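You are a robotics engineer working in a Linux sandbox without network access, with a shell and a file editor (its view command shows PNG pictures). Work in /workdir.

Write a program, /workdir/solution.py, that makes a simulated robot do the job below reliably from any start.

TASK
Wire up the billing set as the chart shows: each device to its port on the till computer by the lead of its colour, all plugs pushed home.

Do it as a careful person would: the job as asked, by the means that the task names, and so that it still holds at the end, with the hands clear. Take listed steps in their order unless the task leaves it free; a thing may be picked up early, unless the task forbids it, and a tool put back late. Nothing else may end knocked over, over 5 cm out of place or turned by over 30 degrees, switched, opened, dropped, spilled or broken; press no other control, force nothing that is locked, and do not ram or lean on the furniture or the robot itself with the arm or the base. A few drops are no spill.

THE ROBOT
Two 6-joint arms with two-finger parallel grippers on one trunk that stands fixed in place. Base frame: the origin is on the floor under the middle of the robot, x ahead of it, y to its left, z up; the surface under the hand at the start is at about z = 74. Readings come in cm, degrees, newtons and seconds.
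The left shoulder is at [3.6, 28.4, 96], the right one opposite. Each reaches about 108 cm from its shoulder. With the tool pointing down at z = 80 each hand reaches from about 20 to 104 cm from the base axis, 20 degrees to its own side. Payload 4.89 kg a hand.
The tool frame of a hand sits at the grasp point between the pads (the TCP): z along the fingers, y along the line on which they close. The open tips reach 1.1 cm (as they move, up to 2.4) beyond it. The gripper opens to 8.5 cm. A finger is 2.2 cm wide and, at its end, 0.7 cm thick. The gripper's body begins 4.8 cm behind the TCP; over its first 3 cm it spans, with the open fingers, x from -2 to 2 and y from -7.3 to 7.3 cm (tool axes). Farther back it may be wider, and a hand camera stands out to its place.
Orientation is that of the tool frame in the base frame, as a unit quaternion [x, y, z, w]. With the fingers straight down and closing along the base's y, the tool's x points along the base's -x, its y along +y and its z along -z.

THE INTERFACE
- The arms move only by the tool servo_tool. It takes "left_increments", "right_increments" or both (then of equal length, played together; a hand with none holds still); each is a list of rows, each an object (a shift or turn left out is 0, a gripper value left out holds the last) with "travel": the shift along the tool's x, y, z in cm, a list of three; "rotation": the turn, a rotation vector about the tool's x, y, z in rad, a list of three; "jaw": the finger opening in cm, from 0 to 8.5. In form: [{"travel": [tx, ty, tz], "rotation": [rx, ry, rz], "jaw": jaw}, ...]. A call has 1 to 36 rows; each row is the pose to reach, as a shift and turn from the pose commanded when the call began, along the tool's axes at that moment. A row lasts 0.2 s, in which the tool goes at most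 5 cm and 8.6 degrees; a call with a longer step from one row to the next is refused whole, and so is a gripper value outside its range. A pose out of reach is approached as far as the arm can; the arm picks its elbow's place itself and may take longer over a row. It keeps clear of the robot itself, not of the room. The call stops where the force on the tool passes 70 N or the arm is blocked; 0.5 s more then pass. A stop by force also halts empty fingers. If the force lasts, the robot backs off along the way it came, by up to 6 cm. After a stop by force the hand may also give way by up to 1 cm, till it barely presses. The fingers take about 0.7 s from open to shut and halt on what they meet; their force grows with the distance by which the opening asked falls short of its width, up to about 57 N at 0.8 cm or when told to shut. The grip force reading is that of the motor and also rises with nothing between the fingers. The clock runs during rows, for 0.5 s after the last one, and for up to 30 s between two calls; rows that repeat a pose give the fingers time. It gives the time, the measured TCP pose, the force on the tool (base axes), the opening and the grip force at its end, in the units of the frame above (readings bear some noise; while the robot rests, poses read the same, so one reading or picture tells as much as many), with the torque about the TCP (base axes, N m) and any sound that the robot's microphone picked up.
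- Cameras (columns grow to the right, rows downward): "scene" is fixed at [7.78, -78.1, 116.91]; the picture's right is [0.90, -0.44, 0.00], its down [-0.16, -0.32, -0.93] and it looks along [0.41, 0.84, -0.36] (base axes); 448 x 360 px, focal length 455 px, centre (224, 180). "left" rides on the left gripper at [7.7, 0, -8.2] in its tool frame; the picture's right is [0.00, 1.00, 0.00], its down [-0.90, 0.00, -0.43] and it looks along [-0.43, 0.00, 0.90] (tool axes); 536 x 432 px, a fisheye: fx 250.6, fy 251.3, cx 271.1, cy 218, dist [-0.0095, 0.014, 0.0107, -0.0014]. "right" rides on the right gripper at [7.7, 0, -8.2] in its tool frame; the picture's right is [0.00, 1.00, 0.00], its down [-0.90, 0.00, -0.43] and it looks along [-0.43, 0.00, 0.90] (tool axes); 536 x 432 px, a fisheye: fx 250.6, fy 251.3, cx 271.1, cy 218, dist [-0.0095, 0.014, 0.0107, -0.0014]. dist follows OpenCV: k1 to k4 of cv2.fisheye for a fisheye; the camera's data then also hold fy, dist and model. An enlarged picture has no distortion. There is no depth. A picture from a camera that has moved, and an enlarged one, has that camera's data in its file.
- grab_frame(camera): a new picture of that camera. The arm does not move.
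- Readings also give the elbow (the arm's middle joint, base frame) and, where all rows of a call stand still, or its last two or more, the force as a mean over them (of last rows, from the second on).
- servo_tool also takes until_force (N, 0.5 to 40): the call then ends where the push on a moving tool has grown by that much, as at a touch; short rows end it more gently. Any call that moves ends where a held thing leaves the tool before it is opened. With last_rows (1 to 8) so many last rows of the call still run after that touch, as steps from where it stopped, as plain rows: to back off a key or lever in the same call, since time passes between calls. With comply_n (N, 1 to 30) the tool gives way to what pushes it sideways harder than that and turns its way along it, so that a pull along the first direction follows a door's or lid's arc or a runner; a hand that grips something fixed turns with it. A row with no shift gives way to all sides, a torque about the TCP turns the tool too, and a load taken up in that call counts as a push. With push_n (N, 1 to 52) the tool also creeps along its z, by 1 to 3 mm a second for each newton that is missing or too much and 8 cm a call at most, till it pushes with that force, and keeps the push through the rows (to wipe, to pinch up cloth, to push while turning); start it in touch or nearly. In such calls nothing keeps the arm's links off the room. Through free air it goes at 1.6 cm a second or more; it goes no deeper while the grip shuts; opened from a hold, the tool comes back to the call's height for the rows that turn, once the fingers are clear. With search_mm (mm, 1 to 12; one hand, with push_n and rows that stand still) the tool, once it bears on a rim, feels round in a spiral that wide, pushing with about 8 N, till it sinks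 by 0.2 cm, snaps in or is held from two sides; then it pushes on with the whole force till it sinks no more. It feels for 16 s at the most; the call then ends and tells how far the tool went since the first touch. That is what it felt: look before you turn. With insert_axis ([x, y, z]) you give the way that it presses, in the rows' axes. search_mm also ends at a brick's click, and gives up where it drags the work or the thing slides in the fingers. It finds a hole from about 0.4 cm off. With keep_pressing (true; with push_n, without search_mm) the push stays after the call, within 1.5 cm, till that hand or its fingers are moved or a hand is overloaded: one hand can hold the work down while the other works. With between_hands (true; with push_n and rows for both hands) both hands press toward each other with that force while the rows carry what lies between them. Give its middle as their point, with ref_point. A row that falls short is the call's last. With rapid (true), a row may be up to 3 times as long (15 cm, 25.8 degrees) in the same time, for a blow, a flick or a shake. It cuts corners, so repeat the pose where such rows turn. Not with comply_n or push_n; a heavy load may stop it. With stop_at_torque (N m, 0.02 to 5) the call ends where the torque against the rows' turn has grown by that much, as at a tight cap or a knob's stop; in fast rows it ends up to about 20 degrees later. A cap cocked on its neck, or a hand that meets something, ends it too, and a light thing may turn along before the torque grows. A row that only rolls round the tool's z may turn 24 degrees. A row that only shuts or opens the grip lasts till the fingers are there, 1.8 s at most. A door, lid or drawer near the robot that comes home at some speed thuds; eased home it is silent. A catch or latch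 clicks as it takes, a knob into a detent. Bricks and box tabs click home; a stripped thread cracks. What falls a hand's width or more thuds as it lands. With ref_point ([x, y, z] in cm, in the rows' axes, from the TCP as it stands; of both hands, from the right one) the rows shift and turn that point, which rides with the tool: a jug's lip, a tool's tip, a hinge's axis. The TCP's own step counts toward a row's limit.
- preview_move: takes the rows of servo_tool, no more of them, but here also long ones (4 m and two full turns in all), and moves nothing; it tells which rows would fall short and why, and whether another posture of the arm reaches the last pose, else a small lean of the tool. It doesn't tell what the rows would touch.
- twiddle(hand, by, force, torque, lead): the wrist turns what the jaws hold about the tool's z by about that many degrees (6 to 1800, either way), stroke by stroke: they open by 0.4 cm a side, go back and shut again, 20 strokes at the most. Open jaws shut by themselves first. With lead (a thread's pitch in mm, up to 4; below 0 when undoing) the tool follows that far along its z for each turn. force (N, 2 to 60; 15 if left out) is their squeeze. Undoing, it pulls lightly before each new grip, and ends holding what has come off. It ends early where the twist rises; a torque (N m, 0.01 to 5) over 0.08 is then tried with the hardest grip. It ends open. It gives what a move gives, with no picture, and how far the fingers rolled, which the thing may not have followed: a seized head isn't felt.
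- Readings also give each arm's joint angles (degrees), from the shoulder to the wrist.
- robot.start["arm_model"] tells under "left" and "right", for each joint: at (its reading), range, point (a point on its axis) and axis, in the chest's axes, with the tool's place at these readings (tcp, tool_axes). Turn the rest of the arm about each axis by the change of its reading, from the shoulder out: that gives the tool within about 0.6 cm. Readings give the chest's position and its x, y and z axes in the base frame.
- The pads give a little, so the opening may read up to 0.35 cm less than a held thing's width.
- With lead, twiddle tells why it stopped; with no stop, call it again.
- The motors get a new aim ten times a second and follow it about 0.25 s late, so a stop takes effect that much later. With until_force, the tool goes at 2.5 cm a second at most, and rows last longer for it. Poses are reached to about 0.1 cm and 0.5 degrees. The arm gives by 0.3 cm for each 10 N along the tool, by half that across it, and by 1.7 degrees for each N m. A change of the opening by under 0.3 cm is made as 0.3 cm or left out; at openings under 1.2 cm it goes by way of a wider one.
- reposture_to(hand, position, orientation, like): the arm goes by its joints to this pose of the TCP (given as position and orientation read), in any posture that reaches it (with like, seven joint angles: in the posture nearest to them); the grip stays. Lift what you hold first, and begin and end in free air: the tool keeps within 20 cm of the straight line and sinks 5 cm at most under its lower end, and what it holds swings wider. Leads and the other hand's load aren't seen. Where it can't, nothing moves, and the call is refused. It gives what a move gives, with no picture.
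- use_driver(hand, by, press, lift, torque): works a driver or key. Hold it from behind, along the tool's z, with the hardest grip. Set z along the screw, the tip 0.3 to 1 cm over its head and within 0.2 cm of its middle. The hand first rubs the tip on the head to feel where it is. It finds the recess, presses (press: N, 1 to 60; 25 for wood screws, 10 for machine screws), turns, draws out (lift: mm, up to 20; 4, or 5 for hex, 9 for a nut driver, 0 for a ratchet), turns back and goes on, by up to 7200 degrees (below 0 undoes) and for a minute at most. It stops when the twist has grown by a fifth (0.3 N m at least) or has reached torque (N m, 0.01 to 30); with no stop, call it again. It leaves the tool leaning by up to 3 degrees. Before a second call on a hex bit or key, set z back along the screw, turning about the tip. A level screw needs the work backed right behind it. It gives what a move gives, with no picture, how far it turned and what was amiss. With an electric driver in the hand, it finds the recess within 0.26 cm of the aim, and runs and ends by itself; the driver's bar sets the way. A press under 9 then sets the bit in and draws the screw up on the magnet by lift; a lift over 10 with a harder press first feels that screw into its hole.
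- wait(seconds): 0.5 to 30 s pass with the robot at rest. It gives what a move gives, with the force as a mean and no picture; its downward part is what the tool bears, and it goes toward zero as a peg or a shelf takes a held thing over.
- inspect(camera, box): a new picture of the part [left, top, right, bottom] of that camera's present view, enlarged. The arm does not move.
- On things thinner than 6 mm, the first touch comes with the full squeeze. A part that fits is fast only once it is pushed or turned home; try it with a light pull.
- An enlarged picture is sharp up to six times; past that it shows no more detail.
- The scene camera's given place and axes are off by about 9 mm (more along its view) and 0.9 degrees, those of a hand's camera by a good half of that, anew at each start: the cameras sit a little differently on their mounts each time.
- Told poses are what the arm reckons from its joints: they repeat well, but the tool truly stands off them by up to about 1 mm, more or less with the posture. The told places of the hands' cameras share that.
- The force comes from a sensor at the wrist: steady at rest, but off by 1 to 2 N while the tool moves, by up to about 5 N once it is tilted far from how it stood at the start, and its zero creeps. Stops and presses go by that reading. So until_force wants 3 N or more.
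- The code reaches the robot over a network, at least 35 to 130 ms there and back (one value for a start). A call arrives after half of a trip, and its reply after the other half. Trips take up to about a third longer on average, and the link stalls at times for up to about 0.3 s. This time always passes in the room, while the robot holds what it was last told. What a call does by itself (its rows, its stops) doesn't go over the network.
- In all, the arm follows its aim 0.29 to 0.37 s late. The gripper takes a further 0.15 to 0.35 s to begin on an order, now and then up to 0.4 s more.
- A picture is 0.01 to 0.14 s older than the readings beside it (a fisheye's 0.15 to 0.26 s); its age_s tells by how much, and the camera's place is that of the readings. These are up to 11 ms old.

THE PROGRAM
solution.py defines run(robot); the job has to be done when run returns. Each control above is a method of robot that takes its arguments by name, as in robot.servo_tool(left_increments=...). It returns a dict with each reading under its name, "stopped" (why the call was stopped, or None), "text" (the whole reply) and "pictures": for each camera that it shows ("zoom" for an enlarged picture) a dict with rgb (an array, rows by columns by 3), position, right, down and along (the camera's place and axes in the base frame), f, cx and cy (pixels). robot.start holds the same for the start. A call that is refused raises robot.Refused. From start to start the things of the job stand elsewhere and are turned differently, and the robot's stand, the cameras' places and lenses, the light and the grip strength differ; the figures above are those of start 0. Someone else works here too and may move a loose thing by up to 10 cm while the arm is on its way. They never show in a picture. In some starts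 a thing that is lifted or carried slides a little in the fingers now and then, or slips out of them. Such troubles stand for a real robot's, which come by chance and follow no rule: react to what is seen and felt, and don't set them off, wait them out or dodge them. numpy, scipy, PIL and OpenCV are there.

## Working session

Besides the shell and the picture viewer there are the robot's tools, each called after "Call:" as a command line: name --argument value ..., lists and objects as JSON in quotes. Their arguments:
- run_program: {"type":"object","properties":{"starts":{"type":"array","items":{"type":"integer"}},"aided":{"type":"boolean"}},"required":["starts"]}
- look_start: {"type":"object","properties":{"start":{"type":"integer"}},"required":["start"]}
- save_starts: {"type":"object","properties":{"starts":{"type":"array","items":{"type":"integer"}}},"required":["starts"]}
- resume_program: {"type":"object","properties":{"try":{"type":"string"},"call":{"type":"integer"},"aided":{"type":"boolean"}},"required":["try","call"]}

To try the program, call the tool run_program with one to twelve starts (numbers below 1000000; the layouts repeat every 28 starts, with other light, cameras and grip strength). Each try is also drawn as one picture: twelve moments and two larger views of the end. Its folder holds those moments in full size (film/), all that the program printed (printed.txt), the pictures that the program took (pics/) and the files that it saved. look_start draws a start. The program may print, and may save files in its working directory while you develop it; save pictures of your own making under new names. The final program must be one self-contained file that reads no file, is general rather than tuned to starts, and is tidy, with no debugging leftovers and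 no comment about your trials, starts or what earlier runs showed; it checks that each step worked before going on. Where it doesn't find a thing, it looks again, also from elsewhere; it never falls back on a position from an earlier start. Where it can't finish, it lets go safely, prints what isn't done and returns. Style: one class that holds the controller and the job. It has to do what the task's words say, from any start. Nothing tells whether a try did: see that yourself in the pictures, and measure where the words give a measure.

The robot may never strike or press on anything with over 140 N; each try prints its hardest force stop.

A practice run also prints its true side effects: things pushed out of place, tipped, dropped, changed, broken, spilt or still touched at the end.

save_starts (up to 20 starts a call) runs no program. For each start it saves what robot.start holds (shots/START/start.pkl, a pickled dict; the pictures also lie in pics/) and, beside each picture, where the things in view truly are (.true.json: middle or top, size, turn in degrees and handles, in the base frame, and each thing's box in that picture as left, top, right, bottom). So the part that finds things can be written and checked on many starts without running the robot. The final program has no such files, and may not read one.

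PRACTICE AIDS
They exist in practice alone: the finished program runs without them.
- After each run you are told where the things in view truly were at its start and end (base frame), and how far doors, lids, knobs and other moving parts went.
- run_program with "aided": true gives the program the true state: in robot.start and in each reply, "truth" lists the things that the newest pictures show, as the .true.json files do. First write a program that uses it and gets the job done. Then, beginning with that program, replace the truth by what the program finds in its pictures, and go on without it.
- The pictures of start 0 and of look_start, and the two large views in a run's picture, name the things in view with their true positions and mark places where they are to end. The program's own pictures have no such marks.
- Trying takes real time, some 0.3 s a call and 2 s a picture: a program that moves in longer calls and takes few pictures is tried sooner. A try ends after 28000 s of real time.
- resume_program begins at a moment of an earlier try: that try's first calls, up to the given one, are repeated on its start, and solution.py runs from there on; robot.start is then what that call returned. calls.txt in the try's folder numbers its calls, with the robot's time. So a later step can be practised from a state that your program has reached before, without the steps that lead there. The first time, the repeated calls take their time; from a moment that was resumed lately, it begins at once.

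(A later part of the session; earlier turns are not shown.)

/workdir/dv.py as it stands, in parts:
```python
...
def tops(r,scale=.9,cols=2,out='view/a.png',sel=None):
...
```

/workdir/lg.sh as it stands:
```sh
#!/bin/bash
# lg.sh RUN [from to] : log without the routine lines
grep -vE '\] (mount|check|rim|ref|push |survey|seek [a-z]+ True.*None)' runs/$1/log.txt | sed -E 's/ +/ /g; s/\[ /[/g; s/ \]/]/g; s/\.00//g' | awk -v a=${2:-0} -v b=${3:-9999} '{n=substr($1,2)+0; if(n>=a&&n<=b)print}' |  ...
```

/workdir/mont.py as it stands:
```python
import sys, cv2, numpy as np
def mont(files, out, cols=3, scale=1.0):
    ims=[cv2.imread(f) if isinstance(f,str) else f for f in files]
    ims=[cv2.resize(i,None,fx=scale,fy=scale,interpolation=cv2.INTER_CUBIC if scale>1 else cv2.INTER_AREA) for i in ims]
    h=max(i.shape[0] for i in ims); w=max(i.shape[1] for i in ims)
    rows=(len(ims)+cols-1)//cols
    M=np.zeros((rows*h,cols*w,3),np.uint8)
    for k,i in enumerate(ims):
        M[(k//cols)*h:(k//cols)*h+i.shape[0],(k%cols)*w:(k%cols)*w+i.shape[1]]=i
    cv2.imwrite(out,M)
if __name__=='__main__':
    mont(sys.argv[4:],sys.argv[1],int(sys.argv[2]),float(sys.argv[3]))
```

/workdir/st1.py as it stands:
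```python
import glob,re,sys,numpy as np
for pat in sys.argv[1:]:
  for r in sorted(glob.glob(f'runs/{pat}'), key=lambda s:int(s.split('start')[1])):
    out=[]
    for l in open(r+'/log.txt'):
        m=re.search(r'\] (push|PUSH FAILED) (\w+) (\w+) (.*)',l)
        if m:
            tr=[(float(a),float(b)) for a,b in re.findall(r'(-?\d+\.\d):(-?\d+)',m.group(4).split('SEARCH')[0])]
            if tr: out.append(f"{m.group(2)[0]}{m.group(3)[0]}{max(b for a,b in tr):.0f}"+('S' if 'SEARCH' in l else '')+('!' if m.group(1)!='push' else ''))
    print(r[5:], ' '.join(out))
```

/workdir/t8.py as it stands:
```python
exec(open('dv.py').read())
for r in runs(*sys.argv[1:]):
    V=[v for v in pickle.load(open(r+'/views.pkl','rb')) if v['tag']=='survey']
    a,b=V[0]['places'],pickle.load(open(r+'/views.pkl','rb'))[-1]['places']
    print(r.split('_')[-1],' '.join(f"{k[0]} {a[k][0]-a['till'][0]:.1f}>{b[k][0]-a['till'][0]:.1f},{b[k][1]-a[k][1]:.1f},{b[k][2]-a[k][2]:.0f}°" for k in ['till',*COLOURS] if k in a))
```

Call:
run_program --starts '[24,25,26,27,14,15,16,23,1,2,5,8]' --aided true

```text
start 24: the program ran to its end; ended at 570 s after 414 calls; force stops 0; side effects: none; picture: runs/018_start24/film.png
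truly, at the start (base frame, cm): blue lead middle [47.4, 17.1, 74.3]; blue plug middle [44.2, 39.0, 74.5], turned 8.0 degrees; blue plug middle [50.6, -4.8, 74.5], turned -172.0 degrees; red lead middle [32.8, 5.3, 74.3]; red plug middle [36.5, 26.9, 74.6], turned -20.0 degrees; red plug middle [31.8, -16.8, 74.5], turned 178.0 degrees; green lead middle [51.7, 9.9, 74.3]; green plug middle [50.3, 31.9, 74.6], turned 4.0 degrees; green plug middle [53.1, -12.2, 74.6], turned -176.0 degrees; yellow lead middle [34.3, 14.4, 74.3]; yellow plug middle [31.7, 36.5, 74.7], turned 4.0 degrees; yellow plug middle [37.0, -7.7, 74.7], turned -173.0 degrees; white lead middle [39.8, 7.6, 74.3]; white plug middle [39.5, 29.8, 74.6], turned 1.0 degrees; white plug middle [40.1, -14.5, 74.6], turned -179.0 degrees; price display middle [64.2, -4.9, 83.0], turned -90.0 degrees
truly, at the end (base frame, cm): blue lead middle [45.2, 24.9, 74.9]; blue plug middle [54.7, 38.3, 76.2], turned -91.0 degrees; blue plug middle [55.1, 14.3, 76.2], turned -88.0 degrees; red lead middle [45.3, 23.8, 75.1]; red plug middle [58.1, 25.8, 76.2], turned -91.0 degrees; red plug middle [55.1, 18.4, 76.2], turned -89.0 degrees; green lead middle [47.3, 4.6, 75.0]; green plug middle [55.1, 6.5, 76.2], turned -92.0 degrees; green plug middle [58.1, -4.9, 76.2], turned -90.0 degrees; yellow lead middle [44.3, -6.4, 75.0]; yellow plug middle [55.3, 2.4, 76.2], turned -90.0 degrees; yellow plug middle [56.2, -13.4, 76.2], turned -90.0 degrees; white lead middle [47.1, -5.5, 75.1]; white plug middle [55.1, 10.4, 76.2], turned -90.0 degrees; white plug middle [55.5, -21.4, 76.2], turned -91.0 degrees; back panel middle [46.7, 55.3, 79.4], turned -90.0 degrees

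start 25: the program ran to its end; ended at 489 s after 358 calls; force stops 0; side effects: none; picture: runs/018_start25/film.png
truly, at the start (base frame, cm): blue lead middle [38.7, -2.8, 74.3]; blue plug middle [38.9, 19.3, 74.5], turned 0.0 degrees; blue plug middle [38.5, -24.9, 74.5], turned 180.0 degrees; red lead middle [29.1, -7.3, 74.3]; red plug middle [27.1, 14.7, 74.5], turned 5.0 degrees; red plug middle [31.2, -29.3, 74.5], turned -175.0 degrees; green lead middle [44.2, -5.9, 74.3]; green plug middle [45.4, 16.1, 74.6], turned -3.0 degrees; green plug middle [43.2, -28.0, 74.6], turned 177.0 degrees; yellow lead middle [30.5, 1.2, 74.3]; yellow plug middle [28.4, 23.4, 74.7], turned 5.0 degrees; yellow plug middle [32.5, -21.0, 74.7], turned -175.0 degrees; white lead middle [35.4, -5.5, 74.3]; white plug middle [35.4, 16.6, 74.6], turned 0.0 degrees; white plug middle [35.4, -27.6, 74.6], turned -180.0 degrees; bar code reader middle [59.1, 15.8, 80.7], turned -90.0 degrees
truly, at the end (base frame, cm): blue lead middle [41.7, 11.8, 75.0]; blue plug middle [45.6, 28.5, 76.2], turned -89.0 degrees; blue plug middle [50.0, 4.3, 76.2], turned -88.0 degrees; red lead middle [40.3, 13.8, 75.1]; red plug middle [53.1, 15.9, 76.2], turned -92.0 degrees; red plug middle [50.1, 8.4, 76.2], turned -90.0 degrees; green lead middle [40.3, -10.1, 74.8]; green plug middle [50.0, -3.5, 76.2], turned -93.0 degrees; green plug middle [53.1, -14.9, 76.2], turned -90.0 degrees; yellow lead middle [39.3, -15.9, 75.0]; yellow plug middle [50.3, -7.6, 76.2], turned -91.0 degrees; yellow plug middle [51.2, -23.4, 76.2], turned -90.0 degrees; white lead middle [41.8, -13.9, 75.3]; white plug middle [50.1, 0.4, 76.2], turned -91.0 degrees; white plug middle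 [47.6, -31.6, 76.2], turned -96.0 degrees; slotted upright middle [53.5, 40.8, 86.2], turned -90.0 degrees

start 26: the program ran to its end; ended at 430 s after 315 calls; force stops 0; side effects: none; picture: runs/018_start26/film.png
truly, at the start (base frame, cm): blue lead middle [43.9, 4.7, 74.3]; blue plug middle [45.8, 26.6, 74.5], turned -13.0 degrees; blue plug middle [42.6, -17.4, 74.5], turned 176.0 degrees; red lead middle [31.1, -7.0, 74.3]; red plug middle [32.6, 15.0, 74.5], turned -4.0 degrees; red plug middle [29.7, -29.1, 74.5], turned 176.0 degrees; green lead middle [45.2, -1.9, 74.3]; green plug middle [46.7, 20.2, 74.6], turned -5.0 degrees; green plug middle [43.9, -23.9, 74.6], turned 177.0 degrees; yellow lead middle [36.9, 5.5, 74.3]; yellow plug middle [40.0, 27.6, 74.7], turned -8.0 degrees; yellow plug middle [33.8, -16.6, 74.7], turned 172.0 degrees; white lead middle [39.5, -4.1, 74.3]; white plug middle [41.0, 18.0, 74.6], turned -4.0 degrees; white plug middle [38.0, -26.1, 74.6], turned 176.0 degrees; price display middle [64.2, -14.9, 83.0], turned -90.0 degrees
truly, at the end (base frame, cm): blue lead middle [48.1, 10.8, 75.6]; blue plug middle [53.8, 27.8, 76.2], turned -82.0 degrees; blue plug middle [55.0, 4.5, 76.2], turned -86.0 degrees; red lead middle [45.2, 13.8, 75.2]; red plug middle [58.0, 16.0, 76.2], turned -90.0 degrees; red plug middle [55.0, 8.6, 76.2], turned -90.0 degrees; green lead middle [45.3, -10.2, 74.8]; green plug middle [55.0, -3.3, 76.2], turned -93.0 degrees; green plug middle [58.1, -14.9, 76.2], turned -89.0 degrees; yellow lead middle [44.3, -15.4, 74.9]; yellow plug middle [55.2, -7.4, 76.2], turned -92.0 degrees; yellow plug middle [56.2, -23.4, 76.2], turned -91.0 degrees; white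 lead middle [47.3, -15.0, 75.4]; white plug middle [55.1, 0.6, 76.2], turned -91.0 degrees; white plug middle [55.6, -31.3, 76.2], turned -90.0 degrees; back panel middle [46.7, 45.3, 79.4], turned -90.0 degrees

start 27: the program ran to its end; ended at 468 s after 329 calls; force stops 0; side effects: none; picture: runs/018_start27/film.png
truly, at the start (base frame, cm): blue lead middle [45.2, 9.8, 74.3]; blue plug middle [47.5, 31.8, 74.5], turned -6.0 degrees; blue plug middle [43.0, -12.2, 74.5], turned 174.0 degrees; red lead middle [36.2, 7.8, 74.4]; red plug middle [39.8, 29.6, 74.5], turned -6.0 degrees; red plug middle [31.7, -13.7, 74.5], turned 169.0 degrees; green lead middle [50.8, 6.0, 74.3]; green plug middle [51.3, 28.1, 74.6], turned -1.0 degrees; green plug middle [50.5, -16.1, 74.6], turned 179.0 degrees; yellow lead middle [35.9, -0.7, 74.3]; yellow plug middle [36.4, 21.6, 74.7], turned -5.0 degrees; yellow plug middle [35.5, -22.9, 74.7], turned 179.0 degrees; white lead middle [41.0, -3.0, 74.3]; white plug middle [40.3, 19.1, 74.6], turned 2.0 degrees; white plug middle [41.7, -25.1, 74.6], turned -178.0 degrees; slotted upright middle [58.5, 45.8, 86.2], turned -90.0 degrees
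truly, at the end (base frame, cm): blue lead middle [48.8, 16.1, 75.7]; blue plug middle [54.4, 33.1, 76.2], turned -85.0 degrees; blue plug middle [55.1, 9.2, 76.2], turned -90.0 degrees; red lead middle [45.2, 18.1, 75.2]; red plug middle [58.1, 20.7, 76.2], turned -90.0 degrees; red plug middle [55.1, 13.2, 76.2], turned -89.0 degrees; green lead middle [45.4, -5.7, 74.8]; green plug middle [55.1, 1.2, 76.2], turned -90.0 degrees; green plug middle [58.1, -9.9, 76.2], turned -89.0 degrees; yellow lead middle [44.3, -11.4, 75.0]; yellow plug middle [55.3, -2.8, 76.2], turned -90.0 degrees; yellow plug middle [56.3, -18.5, 76.2], turned -90.0 degrees; white lead middle [47.2, -10.3, 75.1]; white plug middle [55.0, 5.2, 76.2], turned -91.0 degrees; white plug middle [55.5, -26.4, 76.2], turned -91.0 degrees; back panel middle [46.7, 50.3, 79.4], turned -90.0 degrees

start 14: the program ran to its end; ended at 452 s after 322 calls; force stops 0; side effects: none; picture: runs/018_start14/film.png
truly, at the start (base frame, cm): blue lead middle [44.2, 9.6, 74.3]; blue plug middle [42.0, 30.8, 74.5], turned -12.0 degrees; blue plug middle [50.8, -11.3, 74.5], turned -165.0 degrees; red lead middle [26.5, -4.9, 74.3]; red plug middle [26.6, 17.2, 74.5], turned 0.0 degrees; red plug middle [26.6, -26.9, 74.5], turned 180.0 degrees; green lead middle [42.7, -8.2, 74.3]; green plug middle [47.1, 13.4, 74.6], turned -17.0 degrees; green plug middle [40.4, -30.2, 74.6], turned 174.0 degrees; yellow lead middle [33.0, 8.6, 74.3]; yellow plug middle [36.6, 30.6, 74.7], turned -9.0 degrees; yellow plug middle [29.4, -13.4, 74.7], turned 171.0 degrees; white lead middle [41.3, -2.8, 74.4]; white plug middle [37.5, 18.9, 74.6], turned 13.0 degrees; white plug middle [47.0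, -24.0, 74.6], turned -159.0 degrees; price display middle [59.2, -14.9, 83.0], turned -90.0 degrees
truly, at the end (base frame, cm): blue lead middle [42.9, 11.8, 75.0]; blue plug middle [49.6, 28.2, 76.2], turned -88.0 degrees; blue plug middle [50.1, 4.2, 76.2], turned -88.0 degrees; red lead middle [40.3, 13.8, 75.0]; red plug middle [53.0, 15.8, 76.2], turned -90.0 degrees; red plug middle [50.1, 8.3, 76.2], turned -90.0 degrees; green lead middle [42.5, -9.2, 75.3]; green plug middle [50.1, -3.8, 76.2], turned -90.0 degrees; green plug middle [53.0, -15.0, 76.2], turned -87.0 degrees; yellow lead middle [39.3, -16.4, 75.0]; yellow plug middle [50.3, -7.8, 76.2], turned -90.0 degrees; yellow plug middle [51.2, -23.4, 76.2], turned -90.0 degrees; white lead middle [43.1, -13.6, 75.0]; white plug middle [50.1, 0.2, 76.2], turned -90.0 degrees; white plug middle [50.5, -31.3, 76.2], turned -93.0 degrees; slotted upright middle [53.5, 40.8, 86.2], turned -90.0 degrees

start 15: the program ran to its end; ended at 427 s after 324 calls; force stops 0; side effects: none; picture: runs/018_start15/film.png
truly, at the start (base frame, cm): blue lead middle [56.5, 3.1, 74.3]; blue plug middle [57.0, 25.2, 74.5], turned -1.0 degrees; blue plug middle [56.1, -19.0, 74.5], turned 179.0 degrees; red lead middle [35.4, -9.9, 74.3]; red plug middle [35.6, 12.2, 74.5], turned 0.0 degrees; red plug middle [35.4, -32.0, 74.5], turned 180.0 degrees; green lead middle [52.3, -8.0, 74.3]; green plug middle [54.4, 14.0, 74.6], turned -5.0 degrees; green plug middle [50.4, -30.0, 74.6], turned 175.0 degrees; yellow lead middle [45.4, -0.1, 74.3]; yellow plug middle [48.0, 21.9, 74.7], turned 1.0 degrees; yellow plug middle [42.5, -22.0, 74.7], turned 178.0 degrees; white lead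 middle [44.9, -12.6, 74.4]; white plug middle [45.4, 9.5, 74.7], turned 0.0 degrees; white plug middle [43.4, -34.6, 74.6], turned 178.0 degrees; receipt printer middle [66.6, 21.2, 79.3], turned -91.0 degrees
truly, at the end (base frame, cm): blue lead middle [52.7, 7.5, 75.0]; blue plug middle [59.8, 23.2, 76.2], turned -91.0 degrees; blue plug middle [60.1, -0.9, 76.2], turned -89.0 degrees; red lead middle [50.4, 8.8, 75.1]; red plug middle [63.1, 10.9, 76.2], turned -91.0 degrees; red plug middle [60.1, 3.2, 76.3], turned -90.0 degrees; green lead middle [53.5, -9.6, 75.6]; green plug middle [60.0, -8.8, 76.2], turned -92.0 degrees; green plug middle [63.1, -19.8, 76.2], turned -91.0 degrees; yellow lead middle [49.4, -21.4, 75.0]; yellow plug middle [60.3, -12.8, 76.2], turned -90.0 degrees; yellow plug middle [61.3, -28.3, 76.2], turned -90.0 degrees; white lead middle [52.6, -17.8, 75.0]; white plug middle [60.0, -4.7, 76.2], turned -93.0 degrees; white plug middle [60.3, -35.0, 76.2], turned -99.0 degrees; price fence middle [38.0, 40.3, 76.1], turned -90.0 degrees

start 16: the program ran to its end; ended at 540 s after 385 calls; force stops 0; side effects: none; picture: runs/018_start16/film.png
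truly, at the start (base frame, cm): blue lead middle [42.2, 3.5, 74.3]; blue plug middle [43.3, 25.5, 74.5], turned -3.0 degrees; blue plug middle [41.1, -18.6, 74.5], turned 177.0 degrees; red lead middle [26.5, -4.8, 74.3]; red plug middle [27.5, 17.3, 74.5], turned -2.0 degrees; red plug middle [25.6, -26.9, 74.5], turned 178.0 degrees; green lead middle [47.3, -8.4, 74.3]; green plug middle [47.0, 13.6, 74.6], turned 1.0 degrees; green plug middle [47.7, -30.5, 74.6], turned -179.0 degrees; yellow lead middle [31.3, 1.5, 74.3]; yellow plug middle [31.8, 23.8, 74.7], turned -1.0 degrees; yellow plug middle [30.8, -20.8, 74.7], turned 179.0 degrees; white lead middle [36.9, -8.7, 74.3]; white plug middle [34.8, 13.3, 74.6], turned 5.0 degrees; white plug middle [38.9, -30.7, 74.6], turned -175.0 degrees; price display middle [59.2, -14.9, 83.0], turned -90.0 degrees
truly, at the end (base frame, cm): blue lead middle [43.7, 11.2, 75.8]; blue plug middle [49.4, 28.3, 76.2], turned -85.0 degrees; blue plug middle [50.1, 4.2, 76.2], turned -89.0 degrees; red lead middle [40.2, 13.6, 75.3]; red plug middle [53.0, 15.9, 76.2], turned -92.0 degrees; red plug middle [50.1, 8.3, 76.3], turned -90.0 degrees; green lead middle [40.4, -10.9, 74.8]; green plug middle [50.1, -3.7, 76.2], turned -90.0 degrees; green plug middle [53.1, -14.8, 76.2], turned -88.0 degrees; yellow lead middle [39.4, -16.0, 74.9]; yellow plug middle [50.3, -7.7, 76.2], turned -90.0 degrees; yellow plug middle [51.3, -23.3, 76.2], turned -90.0 degrees; white lead middle [42.1, -15.2, 75.4]; white plug middle [50.0, 0.3, 76.2], turned -90.0 degrees; white plug middle [50.5, -31.2, 76.2], turned -91.0 degrees; slotted upright middle [53.5, 40.8, 86.2], turned -90.0 degrees

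start 23: the program ran to its end; ended at 944 s after 721 calls; force stops 0; side effects: none; picture: runs/018_start23/film.png
truly, at the start (base frame, cm): blue lead middle [45.5, 8.2, 74.3]; blue plug middle [44.2, 30.3, 74.5], turned 3.0 degrees; blue plug middle [46.9, -13.9, 74.5], turned -177.0 degrees; red lead middle [29.8, -3.6, 74.3]; red plug middle [27.8, 18.4, 74.5], turned 5.0 degrees; red plug middle [31.9, -25.6, 74.5], turned -175.0 degrees; green lead middle [44.1, -5.4, 74.3]; green plug middle [47.4, 16.4, 74.6], turned -15.0 degrees; green plug middle [43.3, -27.5, 74.6], turned 180.0 degrees; yellow lead middle [35.2, 4.4, 74.3]; yellow plug middle [37.6, 26.6, 74.7], turned -6.0 degrees; yellow plug middle [32.8, -17.7, 74.7], turned 174.0 degrees; white lead middle [37.4, -5.7, 74.3]; white plug middle [37.8, 16.4, 74.6], turned -3.0 degrees; white plug middle [37.9, -27.9, 74.6], turned -178.0 degrees; bar code reader middle [59.1, 15.8, 80.7], turned -90.0 degrees
truly, at the end (base frame, cm): blue lead middle [31.6, 18.0, 73.9]; blue plug middle [49.0, 27.8, 76.2], turned -89.0 degrees; blue plug middle [20.5, 12.5, 63.9], turned 67.0 degrees; red lead middle [40.3, 12.3, 74.9]; red plug middle [53.1, 15.8, 76.2], turned -90.0 degrees; red plug middle [50.0, 6.7, 76.2], turned -86.0 degrees; green lead middle [39.3, -15.5, 75.4]; green plug middle [49.9, -5.2, 76.1], turned -91.0 degrees; green plug middle [49.2, -17.8, 76.2], turned -75.0 degrees; yellow lead middle [39.5, -15.5, 75.4]; yellow plug middle [50.2, -9.2, 76.2], turned -92.0 degrees; yellow plug middle [51.3, -23.5, 76.2], turned -89.0 degrees; white lead middle [41.9, -15.7, 74.9]; white plug middle [50.0, -1.2, 76.2], turned -90.0 degrees; white plug middle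 [50.6, -31.8, 76.2], turned -93.0 degrees; slotted upright middle [53.5, 40.8, 86.2], turned -90.0 degrees
Not done: the blue lead is not home in the till.

start 1: the program ran to its end; ended at 434 s after 322 calls; force stops 0; side effects: none; picture: runs/018_start1/film.png
truly, at the start (base frame, cm): blue lead middle [40.9, 0.7, 74.3]; blue plug middle [40.6, 22.8, 74.5], turned 1.0 degrees; blue plug middle [41.3, -21.4, 74.5], turned -179.0 degrees; red lead middle [27.7, -7.7, 74.3]; red plug middle [26.7, 14.4, 74.5], turned 3.0 degrees; red plug middle [28.9, -29.8, 74.5], turned -177.0 degrees; green lead middle [46.3, -7.5, 74.3]; green plug middle [49.1, 14.4, 74.6], turned -7.0 degrees; green plug middle [43.7, -29.5, 74.6], turned 173.0 degrees; yellow lead middle [29.1, 8.3, 74.3]; yellow plug middle [27.8, 30.6, 74.7], turned 3.0 degrees; yellow plug middle [30.3, -13.9, 74.7], turned -177.0 degrees; white lead middle [35.5, 1.3, 74.3]; white plug middle [34.8, 23.4, 74.6], turned 2.0 degrees; white plug middle [36.1, -20.8, 74.6], turned -178.0 degrees; price display middle [59.2, -14.9, 83.0], turned -90.0 degrees
truly, at the end (base frame, cm): blue lead middle [39.7, 16.8, 74.9]; blue plug middle [49.6, 28.2, 76.2], turned -95.0 degrees; blue plug middle [50.1, 4.3, 76.2], turned -90.0 degrees; red lead middle [40.3, 13.9, 75.1]; red plug middle [53.1, 15.8, 76.2], turned -91.0 degrees; red plug middle [50.1, 8.3, 76.2], turned -89.0 degrees; green lead middle [40.3, -10.3, 74.8]; green plug middle [50.1, -3.8, 76.2], turned -90.0 degrees; green plug middle [53.1, -14.9, 76.2], turned -90.0 degrees; yellow lead middle [39.3, -16.5, 75.1]; yellow plug middle [50.3, -7.8, 76.2], turned -90.0 degrees; yellow plug middle [51.2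, -23.4, 76.2], turned -89.0 degrees; white lead middle [42.0, -15.8, 75.2]; white plug middle [50.1, 0.2, 76.2], turned -89.0 degrees; white plug middle [50.6, -31.4, 76.2], turned -91.0 degrees; slotted upright middle [53.5, 40.8, 86.2], turned -90.0 degrees

start 2: the program ran to its end; ended at 546 s after 394 calls; force stops 0; side effects: none; picture: runs/018_start2/film.png
truly, at the start (base frame, cm): blue lead middle [50.8, 13.8, 74.3]; blue plug middle [48.1, 35.7, 74.5], turned 7.0 degrees; blue plug middle [53.5, -8.1, 74.5], turned -173.0 degrees; red lead middle [31.9, -0.9, 74.3]; red plug middle [30.8, 21.2, 74.5], turned 3.0 degrees; red plug middle [33.2, -22.9, 74.5], turned -177.0 degrees; green lead middle [50.8, 3.7, 74.3]; green plug middle [47.9, 25.6, 74.6], turned 8.0 degrees; green plug middle [54.0, -18.2, 74.6], turned -171.0 degrees; yellow lead middle [36.4, 11.6, 74.3]; yellow plug middle [37.0, 33.9, 74.7], turned -2.0 degrees; yellow plug middle [35.8, -10.7, 74.7], turned 178.0 degrees; white lead middle [42.5, -2.6, 74.3]; white plug middle [38.6, 19.2, 74.6], turned 10.0 degrees; white plug middle [46.4, -24.3, 74.6], turned -170.0 degrees; price display middle [64.2, -9.9, 83.0], turned -90.0 degrees
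truly, at the end (base frame, cm): blue lead middle [45.0, 20.8, 74.8]; blue plug middle [54.8, 33.4, 76.2], turned -90.0 degrees; blue plug middle [54.9, 9.2, 76.3], turned -89.0 degrees; red lead middle [45.4, 18.9, 75.1]; red plug middle [58.1, 20.8, 76.2], turned -91.0 degrees; red plug middle [55.1, 13.2, 76.2], turned -90.0 degrees; green lead middle [48.1, 0.7, 75.0]; green plug middle [55.1, 1.2, 76.2], turned -90.0 degrees; green plug middle [58.1, -9.8, 76.2], turned -91.0 degrees; yellow lead middle [44.0, -11.3, 74.9]; yellow plug middle [55.3, -2.8, 76.2], turned -91.0 degrees; yellow plug middle [55.5, -18.9, 76.2], turned -88.0 degrees; white lead middle [47.0, -10.8, 74.9]; white plug middle [55.1, 5.2, 76.1], turned -89.0 degrees; white plug middle [55.6, -26.3, 76.2], turned -91.0 degrees; back panel middle [46.7, 50.3, 79.4], turned -90.0 degrees

start 5: the program ran to its end; ended at 1273 s after 910 calls; force stops 2, the hardest at 70 N; side effects: none; picture: runs/018_start5/film.png
truly, at the start (base frame, cm): blue lead middle [46.9, -6.8, 74.3]; blue plug middle [45.4, 15.2, 74.5], turned 4.0 degrees; blue plug middle [48.3, -28.9, 74.5], turned -176.0 degrees; red lead middle [27.5, -16.9, 74.3]; red plug middle [28.7, 5.2, 74.5], turned -3.0 degrees; red plug middle [26.5, -38.9, 74.5], turned 177.0 degrees; green lead middle [44.4, -18.9, 74.3]; green plug middle [44.0, 3.2, 74.6], turned 2.0 degrees; green plug middle [44.3, -41.0, 74.6], turned 179.0 degrees; yellow lead middle [34.5, -8.9, 74.3]; yellow plug middle [32.2, 13.2, 74.7], turned -1.0 degrees; yellow plug middle [38.0, -30.9, 74.7], turned -174.0 degrees; white lead middle [36.1, -5.9, 74.4]; white plug middle [38.2, 16.1, 74.6], turned -5.0 degrees;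 white plug middle [33.8, -27.9, 74.6], turned -179.0 degrees; bar code reader middle [59.1, 5.8, 80.7], turned -90.0 degrees
truly, at the end (base frame, cm): blue lead middle [39.9, -0.3, 74.8]; blue plug middle [48.1, 18.1, 76.1], turned -87.0 degrees; blue plug middle [40.2, -16.9, 76.2], turned -53.0 degrees; red lead middle [37.2, 6.6, 74.7]; red plug middle [53.0, 5.9, 76.2], turned -95.0 degrees; red plug middle [43.0, 1.2, 74.7], turned -86.0 degrees; green lead middle [39.6, -31.4, 74.9]; green plug middle [45.9, -22.8, 76.2], turned -47.0 degrees; green plug middle [52.7, -28.0, 76.2], turned -74.0 degrees; yellow lead middle [29.6, -28.5, 74.7]; yellow plug middle [41.6, -18.8, 77.3], turned -83.0 degrees; yellow plug middle [37.0, -43.9, 74.7], turned -114.0 degrees; white lead middle [40.3, -34.6, 79.6]; white plug middle [43.1, -19.9, 76.1], turned -47.0 degrees; white plug middle [42.8, -36.1, 76.1], turned -114.0 degrees; slotted upright middle [53.5, 30.8, 86.2], turned -90.0 degrees
Not done: the red lead is not home in the till.
Not done: the yellow lead is not home in the card terminal.
Not done: the yellow lead is not home in the till.

start 8: the program ran to its end; ended at 452 s after 321 calls; force stops 0; side effects: none; picture: runs/018_start8/film.png
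truly, at the start (base frame, cm): blue lead middle [47.9, -1.9, 74.3]; blue plug middle [45.7, 20.0, 74.5], turned 6.0 degrees; blue plug middle [51.3, -23.7, 74.6], turned -172.0 degrees; red lead middle [33.4, -10.8, 74.3]; red plug middle [30.6, 11.1, 74.5], turned 8.0 degrees; red plug middle [36.4, -32.7, 74.5], turned -172.0 degrees; green lead middle [50.1, -13.2, 74.3]; green plug middle [53.4, 8.6, 74.6], turned -8.0 degrees; green plug middle [47.9, -35.2, 74.6], turned 177.0 degrees; yellow lead middle [48.1, -2.7, 74.4]; yellow plug middle [52.7, 18.8, 74.7], turned -3.0 degrees; yellow plug middle [44.7, -24.4, 74.7], turned -177.0 degrees; white lead middle [39.4, -10.9, 74.3]; white plug middle [37.9, 11.2, 74.6], turned 4.0 degrees; white plug middle [40.7, -32.9, 74.6], turned -176.0 degrees; bar code reader middle [64.2, 10.8, 80.7], turned -90.0 degrees
truly, at the end (base frame, cm): blue lead middle [45.4, 9.3, 74.9]; blue plug middle [54.7, 23.3, 76.2], turned -90.0 degrees; blue plug middle [55.1, -0.9, 76.2], turned -89.0 degrees; red lead middle [45.3, 8.8, 75.1]; red plug middle [58.1, 10.8, 76.2], turned -91.0 degrees; red plug middle [55.1, 3.1, 76.2], turned -90.0 degrees; green lead middle [47.0, -10.7, 75.0]; green plug middle [55.1, -8.8, 76.2], turned -91.0 degrees; green plug middle [58.0, -19.9, 76.2], turned -91.0 degrees; yellow lead middle [44.4, -20.5, 74.9]; yellow plug middle [55.3, -12.8, 76.2], turned -90.0 degrees; yellow plug middle [56.3, -28.4, 76.2], turned -90.0 degrees; white lead middle [47.0, -20.8, 75.4]; white plug middle [55.1, -4.9, 76.2], turned -89.0 degrees; white plug middle [55.6, -36.4, 76.2], turned -90.0 degrees; back panel middle [46.7, 40.3, 79.4], turned -90.0 degrees
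```

```bash
cd /workdir; python3 st1.py '018*'; python3 t8.py '018*' | cut -c1-150; echo; W=170 ./lg.sh 018_start23 0 420; echo; W=170 ./lg.sh 018_start5 0 330
```

```text
018_start1 gd27 gt20 bd16 bt18 wd8 wt9 rd12 rt15 yd14 yt23
018_start2 wd17 wt14 yd20 yt18 gd15 gt29 bd14 bt45S rd26 rt14
018_start5 gd18 gt24 bd11 bt41S wd8 wt42S rd12
018_start8 bd17 bt24 gd12 gt12 yd17 yt14 wd15 wt12 rd17 rt13
018_start14 gd14 gt14 bd13 bt15 wd9 wt16 yd11 yt14 rd10 rt20
018_start15 wd8 wt10 bd15 bt15 gd11 gt11 yd12 yt13 rd14 rt40S
018_start16 gd43S! gt30 gd20 bd17 bt40S yd19 yt16 wd21 wt19 rd9 rt45S
018_start23 gd16 gt25 wd20 wt13 yd17 yt20 bt41S! bd11 rd11 rt39
018_start24 bd13 bt16 gd18 gt13 rd15 rt16 wd13 wt40S! wt19 yd12 yt18
018_start25 gd21 gt37 bd11 bt14 yd12 yt18 wd13 wt8 rd21 rt16
018_start26 gd15 gt20 bd16 bt16 yd11 yt13 wd10 wt21 rd15 rt12
018_start27 gd21 gt18 bd14 bt11 wd16 wt10 rd16 rt41S yd17 yt17
start1 t 0.0>0.2,0.2,0° r 3.1>3.2,0.0,0° b -0.4>-0.3,0.9,-2° w 0.5>0.6,-0.1,-0° g 3.0>3.1,-0.0,0° y 1.0>1.1,-0.0,0°
start2 t 0.0>0.5,0.0,0° r 2.9>3.0,0.0,0° b -0.1>-0.3,1.6,-3° w 0.4>0.6,0.0,-0° g 2.9>3.0,0.1,1° y 0.9>0.3,-0.4,1°
start5 t 0.0>0.3,0.1,0° r 2.8>3.0,0.0,0° b -2.0>-1.9,1.8,-6° w -2.7>-7.3,4.2,-20° g 3.2>-4.4,3.0,43° y 1.1>-1.6,8.7,44°
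start8 t 0.0>0.5,-0.0,0° r 2.9>3.1,-0.0,-0° b 0.0>-0.2,1.5,-5° w -0.7>0.6,0.0,0° g 3.0>3.0,-0.0,-0° y 1.0>1.1,-0.0,-0°
start14 t 0.0>0.2,0.1,0° r 1.4>3.0,0.1,-0° b -2.4>-0.2,1.4,-6° w 0.5>0.6,-0.0,0° g 2.9>3.0,-0.0,1° y 1.0>1.0,-0.0,-0°
start15 t 0.0>0.2,-0.0,0° r 2.9>3.0,0.0,-0° b -1.1>-0.2,1.9,-2° w -1.2>0.3,1.3,-8° g 2.9>3.0,0.0,0° y 0.9>1.0,0.0,-1°
start16 t 0.0>0.2,0.1,0° r 3.0>3.0,0.0,0° b -0.1>-0.7,1.6,1° w 0.4>0.5,0.2,-0° g 2.9>3.0,0.2,0° y 0.9>1.0,0.1,-0°
start23 t 0.0>0.2,-1.5,-1° r 3.0>3.1,-0.0,0° b -1.3>-1.0,0.1,2° w -1.2>0.6,0.0,-1° g 3.1>-0.7,-2.5,17° y 1.0>1.2,-0.1,1°
start24 t 0.0>1.0,0.1,-1° r 3.8>3.9,-0.0,-1° b 0.8>0.6,1.5,-4° w 1.3>1.4,0.0,0° g 3.8>3.9,0.0,0° y 1.8>1.9,0.0,-2°
start25 t 0.0>-0.0,0.2,0° r 3.1>3.2,0.0,1° b -4.6>-4.3,2.1,-5° w -5.0>-2.4,-0.2,0° g 3.0>3.1,-0.0,-1° y 1.0>1.1,-0.0,0°
start26 t 0.0>2.2,0.2,0° r 3.8>4.8,0.1,-2° b 1.7>0.6,1.3,4° w 2.1>2.2,0.1,-1° g 4.5>4.6,0.0,-0° y 2.6>2.6,-0.0,1°
start27 t 0.0>0.1,-0.1,0° r 3.0>3.1,-0.1,-0° b 0.0>-0.5,1.4,0° w 0.5>0.6,0.0,-1° g 2.9>3.1,0.0,0° y 0.8>1.1,-0.1,-0°

[26 31s] order gwybr 3.88 {b:1.33 w:0.23 g:0 y:0.11} {b:g}
[36 41s] lift green () 0
[79 99s] order wybr 5.88 {b:1.33 w:0.25 y:0.11} {w:g g:b y:g}
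[87 108s] grasp white () {left:(1.29 77.03) right:(1.32 76.72)}
[89 108s] lift white (green) 0
[134 171s] order ybr 8.48 {b:1.33 y:0.11} {b:w g:w y:g}
[142 182s] grasp yellow () {left:(1.58 76.80) right:(1.58 77.02)}
[144 182s] lift yellow (green) 0
[188 242s] order br 10.11 {b:1.33} {b:wy w:y g:wy}
[189 242s] tug blue 5.25 right [47. -13.65 -87.] 1.70 [37.5 -30.1 -96.39]
[198 261s] SHORT tug row 26 (right hand): the force on the tool changed by as much as {right:([-3.44 -5.83 -0.03] [0.4 0.3 0.])}
[199 263s] SHORT tug row 5 (right hand): the force on the tool changed by as much as {right:([-0.13 -0.05 -0.36] [2.2 0.2 4.4])}
[202 269s] FORCE release ([0.7 -0.2 0.4] [3.4 5.5 -3.5])
[204 272s] seek till False 0.94 [54.58 7.95 0.37] 0.09 [51.53 0.32 0.11]
[206 272s] seek green True 0.82 [50.7 -17.5 19.] 0.02 [54.67 -14.92 2.5]
[206 272s] seek yellow True 0.89 [51.41 -10.86 14.42] 0.02 [52.65 -23.45 -0.45]
[208 276s] seek till False 1.36 [49.55 -2.95 14.88] 0.05 [51.53 0.32 0.11]
[210 278s] seek till False 0.95 [54.56 7.8 0.04] 0.13 [51.53 0.32 0.11]
[212 280s] seek till False 0.95 [54.2 8.17 -0.54] 0.12 [51.53 0.32 0.11]
[215 282s] order br 12.08 {b:2.33} {b:wgy w:bgy g:y y:g}
[216 282s] tug blue 8.60 right [40.97 -24.95 -98.] 1.70 [41.66 -28.89 -93.31]
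[221 298s] FORCE take ([0.7 -0.5 0.6] [-0.4 -0.2 7.])
[222 300s] grasp blue () {right:(1.72 77.16)}
[231 313s] seek till False 0.90 [54.33 8. -0.84] 0.14 [51.53 0.32 0.11]
[235 317s] seek till False 1.27 [49.57 -2.96 14.99] 0.05 [51.53 0.32 0.11]
[237 319s] seek till False 0.94 [54.55 7.81 -0.01] 0.10 [51.53 0.32 0.11]
[239 321s] seek till False 0.95 [54.43 8.11 0.04] 0.11 [51.53 0.32 0.11]
[242 324s] order br -1.29 {b:2.13} {b:wgy w:bgy g:bwy y:g}
[250 334s] grasp blue () {left:(1.68 76.72) right:(1.72 77.14)}
[252 334s] lift blue (white green yellow) 0
[253 336s] LOST {'left'} lift_out
[253 336s] SHORT lift_out row 2 (left hand): the held thing left the tool; the commanded p {left:([0.01 0. -0.03] [0.9 -0.2 1.]) right:([-0.01 0.01 0.03] [-0.3 -0.7 0.6])
[257 344s] SHORT sight row 15 (right hand): the force on the tool changed by as much as {right:([0.29 0.03 -0.48] [-0.6 -0.1 0.4])}
[258 344s] RIM blue till 0.17 white [-0.56 -0.58] [0.08 0.]
[261 350s] seek till True 2.61 [49.65 -3.02 13.89] 0.03 [51.53 0.32 0.11]
[288 401s] SHORT push row 2 (right hand): it sank and bears again, or is held from two {right:([-0.99 -1.21 0.19] [-2.5 0.5 0.7])}
[288 401s] PUSH FAILED blue till -0.9:1 -0.5:1 -0.5:13 -0.2:14 -0.1:18 0.1:18 0.3:18 0.6:19 0.8:19 1.1:18 1.4:19 1.6:18 2.0:17 2.2:18 2.4:18 2.5:21 2.5:28 2.5:35 2.5:41 S
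[289 402s] FORCE plug_in ([0.1 0. 0.6] [8. -0.9 -2.1])
[291 405s] RIM blue till 0.31 white [-0.66 -0.43] [0.05 4.5]
[296 412s] seek till True 2.62 [50.68 -1.6 4.9] 0.04 [49.32 -3.07 13.89]
[298 412s] seek yellow True 0.85 [52.59 -23.59 0.56] 0.01 [51.42 -10.87 14.51]
[300 416s] CHECK blue till [0.02 0.05 0.] 0.91 0.02 0.98 0 -0.20
[303 418s] order br -1.28 {b:3.27} {w:bgy g:by y:g}
[310 427s] lift blue () 0
[332 458s] seek blue True 0.89 [50.6 28.49 -5.69] 0.02 [51.2 28.68 -3.12]
[336 461s] order rb 3.52 {r:0 b:5.33} {b:wy w:gy g:by y:bg}
[346 471s] lift red () 0
[368 505s] RIM red till 0.98 red [-0.05 -0.04] [0.05 4.5]
[390 533s] seek till True 4.19 [51.69 -1.34 -0.48] 0.06 [52.17 -1.49 4.9]
[395 537s] order b 1.80 {b:5.33} {b:rwy w:gy g:by y:bg}
[396 537s] tug blue 9.70 right [42.47 -0.05 80.54] 0.40 [34.81 6.38 80.54]
[415 568s] order b 1 {b:5.42} {b:r w:gy g:y y:g}
[416 568s] NO REACH (right) {right:[41.87 -1.68 -16.]}

[26 34s] order gwybr 8.03 {b:1.33 w:0 g:1.33 y:0} {y:w}
[27 34s] tug green 4.09 left [43.94 3.1 93.] 2 [40.44 9.16 94.53]
[33 45s] grasp green () {left:(2 76.97)}
[47 64s] order gbwyr -3.36 {b:1.33 w:0 g:1 y:0} {y:w}
[57 75s] lift green () 0
[99 134s] order bwyr 0.23 {b:1.33 w:0 y:0} {b:g w:g y:wg}
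[100 134s] tug blue 3.45 right [48.51 -29.2 -87.] 1.70 [40.85 -35.63 -95.17]
[120 165s] order bwyr 0.25 {b:1 w:0 y:0} {b:g w:g y:g}
[130 176s] lift blue (green) 0
[164 242s] SHORT push row 2 (right hand): it sank and bears again, or is held from two {right:([-1.39 -0.21 0.01] [-4.6 -1.1 1.5])}
[170 249s] seek blue True 0.92 [49.56 18.23 -2.03] 0.01 [50.02 18.53 4.18]
[174 253s] order wyr -1.23 {r:1.33 w:0.15 y:0} {w:bg y:g}
[182 263s] grasp white () {left:(1.31 76.98) right:(1.28 76.78)}
[184 263s] lift white (blue green) 0
[223 328s] SHORT push row 2 (left hand): it sank and bears again, or is held from two {left:([-1.51 -0.01 0.21] [-1.7 1.8 -0.1])}
[233 340s] order yr -1.42 {r:1.33 y:0.06} {g:w y:g}
[241 350s] grasp yellow () {left:(1.60 76.75) right:(1.60 76.98)}
[243 350s] lift yellow (green) 0
[245 357s] SHORT lift_out row 5 (right hand): the force on the tool changed by as much as {left:([-0.45 0.79 0.07] [0.2 0.3 0.5]) right:([-1.2 0.77 0.05] [0.7 0.5 -0.4])}
[246 358s] FORCE lift_out ([-0.3 -0.6 0.8] [8.4 3.6 -5.])
[248 364s] SHORT sight row 10 (right hand): the force on the tool changed by as much as {right:([1.08 0.06 -3.31] [0.3 -0.4 1.])}
[249 364s] RIM yellow device 0.54 yellow [-0.21 0.04] [-0.07 0.]
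[250 365s] SHORT sight row 3 (right hand): the force on the tool changed by as much as {right:([2.97 0.12 -3.3] [1.3 1. 3.7])}
[251 365s] RIM yellow device 0.44 yellow [-0.02 -0.08] [-0.02 0.]
[252 367s] SHORT push row 5 (right hand): the force on the tool passed its limit at 70 {right:([2.06 -0.11 -2.92] [0. 0.7 2.4])}
[254 369s] SHORT sight row 3 (right hand): the force on the tool changed by as much as {right:([2.67 -0.11 -2.96] [2.1 0.1 4.4])}
[255 369s] RIM yellow device 0.22 white [0.99 0.54] [0.2 0.]
[258 374s] FORCE release ([-0.1 -1. 0.5] [0.2 6. -5.9])
[260 379s] SHORT sight row 8 (left hand): the force on the tool changed by as much as w {left:([1.21 -0.03 -3.99] [1. -0.7 1.5])}
[261 379s] RIM yellow till 0.16 white [-0.25 -1.08] [0.03 1.5]
[264 384s] seek till False 0.50 [41.18 -20.78 -31.93] 0.14 [51.69 -9.81 -0.07]
[266 386s] seek till False 0.87 [54.29 -2.68 0.68] 0.06 [51.69 -9.81 -0.07]
[268 389s] seek till False 0.64 [53.37 -23.51 8.57] 0.11 [51.69 -9.81 -0.07]
[268 389s] LAY DOWN yellow left [0.55 -0. -2.05 0.]
[269 396s] SHORT lay_down row 6 (left hand): the force on the tool changed by as much as w {left:([-0.12 -0.36 -1.85] [0.7 -1.7 2.2])}
[270 397s] SHORT lay_down row 2 (left hand): the force on the tool changed by as much as w {left:([-0.02 -0.03 -5.42] [0.9 -1.4 1.5])}
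[275 404s] seek till False 0.93 [55.48 -2.34 7.79] 0.12 [51.69 -9.81 -0.07]
[277 404s] seek white True 0.95 [44.19 -36.82 -23.9] 0.01 [51.26 -41.33 -3.85]
[277 404s] seek green True 0.81 [46.89 -21.83 43.75] 0.03 [54.69 -24.99 1.6]
[277 404s] seek yellow True 0.86 [49.67 -24.73 43.33] 0.02 [52.33 -33.55 -0.01]
[279 408s] seek till False 0.41 [66.28 -23.42 31.76] 0.13 [51.69 -9.81 -0.07]
[281 410s] seek till False 0.94 [54.25 -2.35 -0.03] 0.11 [51.69 -9.81 -0.07]
[283 412s] seek till False 0.93 [54.31 -2.25 0.89] 0.14 [51.69 -9.81 -0.07]
[285 415s] CHECK yellow device [-0.04 -0.04 0.] 0.92 0.02 0.98 0.12 0.20
[288 418s] order yr -1.43 {r:1.33 y:2.33} {r:y b:y w:y}
[290 418s] tug yellow 12.40 right [31.44 -13.7 26.57] 0.40 [34.94 -7.64 26.57]
[293 422s] NOT SEEN CLOSE right yellow [31.44 -13.7 26.57]
[295 424s] seek till False 0.89 [53.18 -2.11 -7.49] 0.11 [51.69 -9.81 -0.07]
[299 428s] seek till False 0.43 [66.13 -22.78 32.45] 0.14 [51.69 -9.81 -0.07]
[301 430s] seek till False 0.93 [54.31 -2.35 0.7] 0.10 [51.69 -9.81 -0.07]
[303 432s] seek till False 0.95 [54.17 -2.09 0.27] 0.10 [51.69 -9.81 -0.07]
[306 435s] guess yellow [44.64 -15.9 -15.52]
[306 435s] order yr -1.43 {r:1.33 y:3.33} {r:y b:w w:y g:wy}
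[307 435s] tug yellow 11.54 right [38.64 -14.5 -18.43] 0.40 [35.34 4.21 -18.43]
[310 439s] NOT SEEN CLOSE right yellow [38.64 -14.5 -18.43]
[312 441s] seek till False 0.90 [54.3 -2.19 0.19] 0.14 [51.69 -9.81 -0.07]
[316 445s] seek till False 0.40 [66.52 -23.83 31.18] 0.12 [51.69 -9.81 -0.07]
[318 447s] seek till False 0.90 [54.17 -2.25 -0.79] 0.09 [51.69 -9.81 -0.07]
[320 449s] seek till False 0.94 [54.26 -2.27 0.53] 0.12 [51.69 -9.81 -0.07]
[323 452s] order yr -1.43 {r:1.33 y:3.15} {r:y b:w w:g y:wg}
[326 457s] NOT SEEN CLOSE right yellow [54.81 -33.03 96.]
[328 461s] seek till False 0.89 [53.07 -2.15 -8.63] 0.10 [51.69 -9.81 -0.07]
```

```bash
cd /workdir && cat sv.py; python3 - <<'E'
exec(open('dv.py').read())
a=tops('runs/018_start23',out=None,sel=[0,3,4]); b=tops('runs/018_start5',out=None,sel=[0,3,5])
mont([x for p in zip(a,b) for x in p],'view/a.png',2,.85)
E
```

```text
exec(open('dv.py').read())
# sv.py RUN n1,n2,.. [cols scale]
r='runs/'+sys.argv[1]; ns=[int(x) for x in sys.argv[2].split(',')]
ims=[]
for v in load(r):
    if v['n'] in ns:
        im=up(bgr(v)); im=(255*(im/255)**.75).astype(np.uint8); cv2.putText(im,f"{v['n']} {v['tag']}",(5,30),0,1,(0,0,255),2); ims.append(cv2.resize(im,(536,536)))
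        if v['truth'] and v['colour']: print(v['n'],v['tag'],v['tool'][0],v['grip'],[(t['centre'],t['yaw'],t['tilt']) for t in v['truth'] if t['name']==v['colour']+' plug'])
mont(ims,'view/a.png',int(sys.argv[3]) if len(sys.argv)>3 else 4,float(sys.argv[4]) if len(sys.argv)>4 else .6)
```

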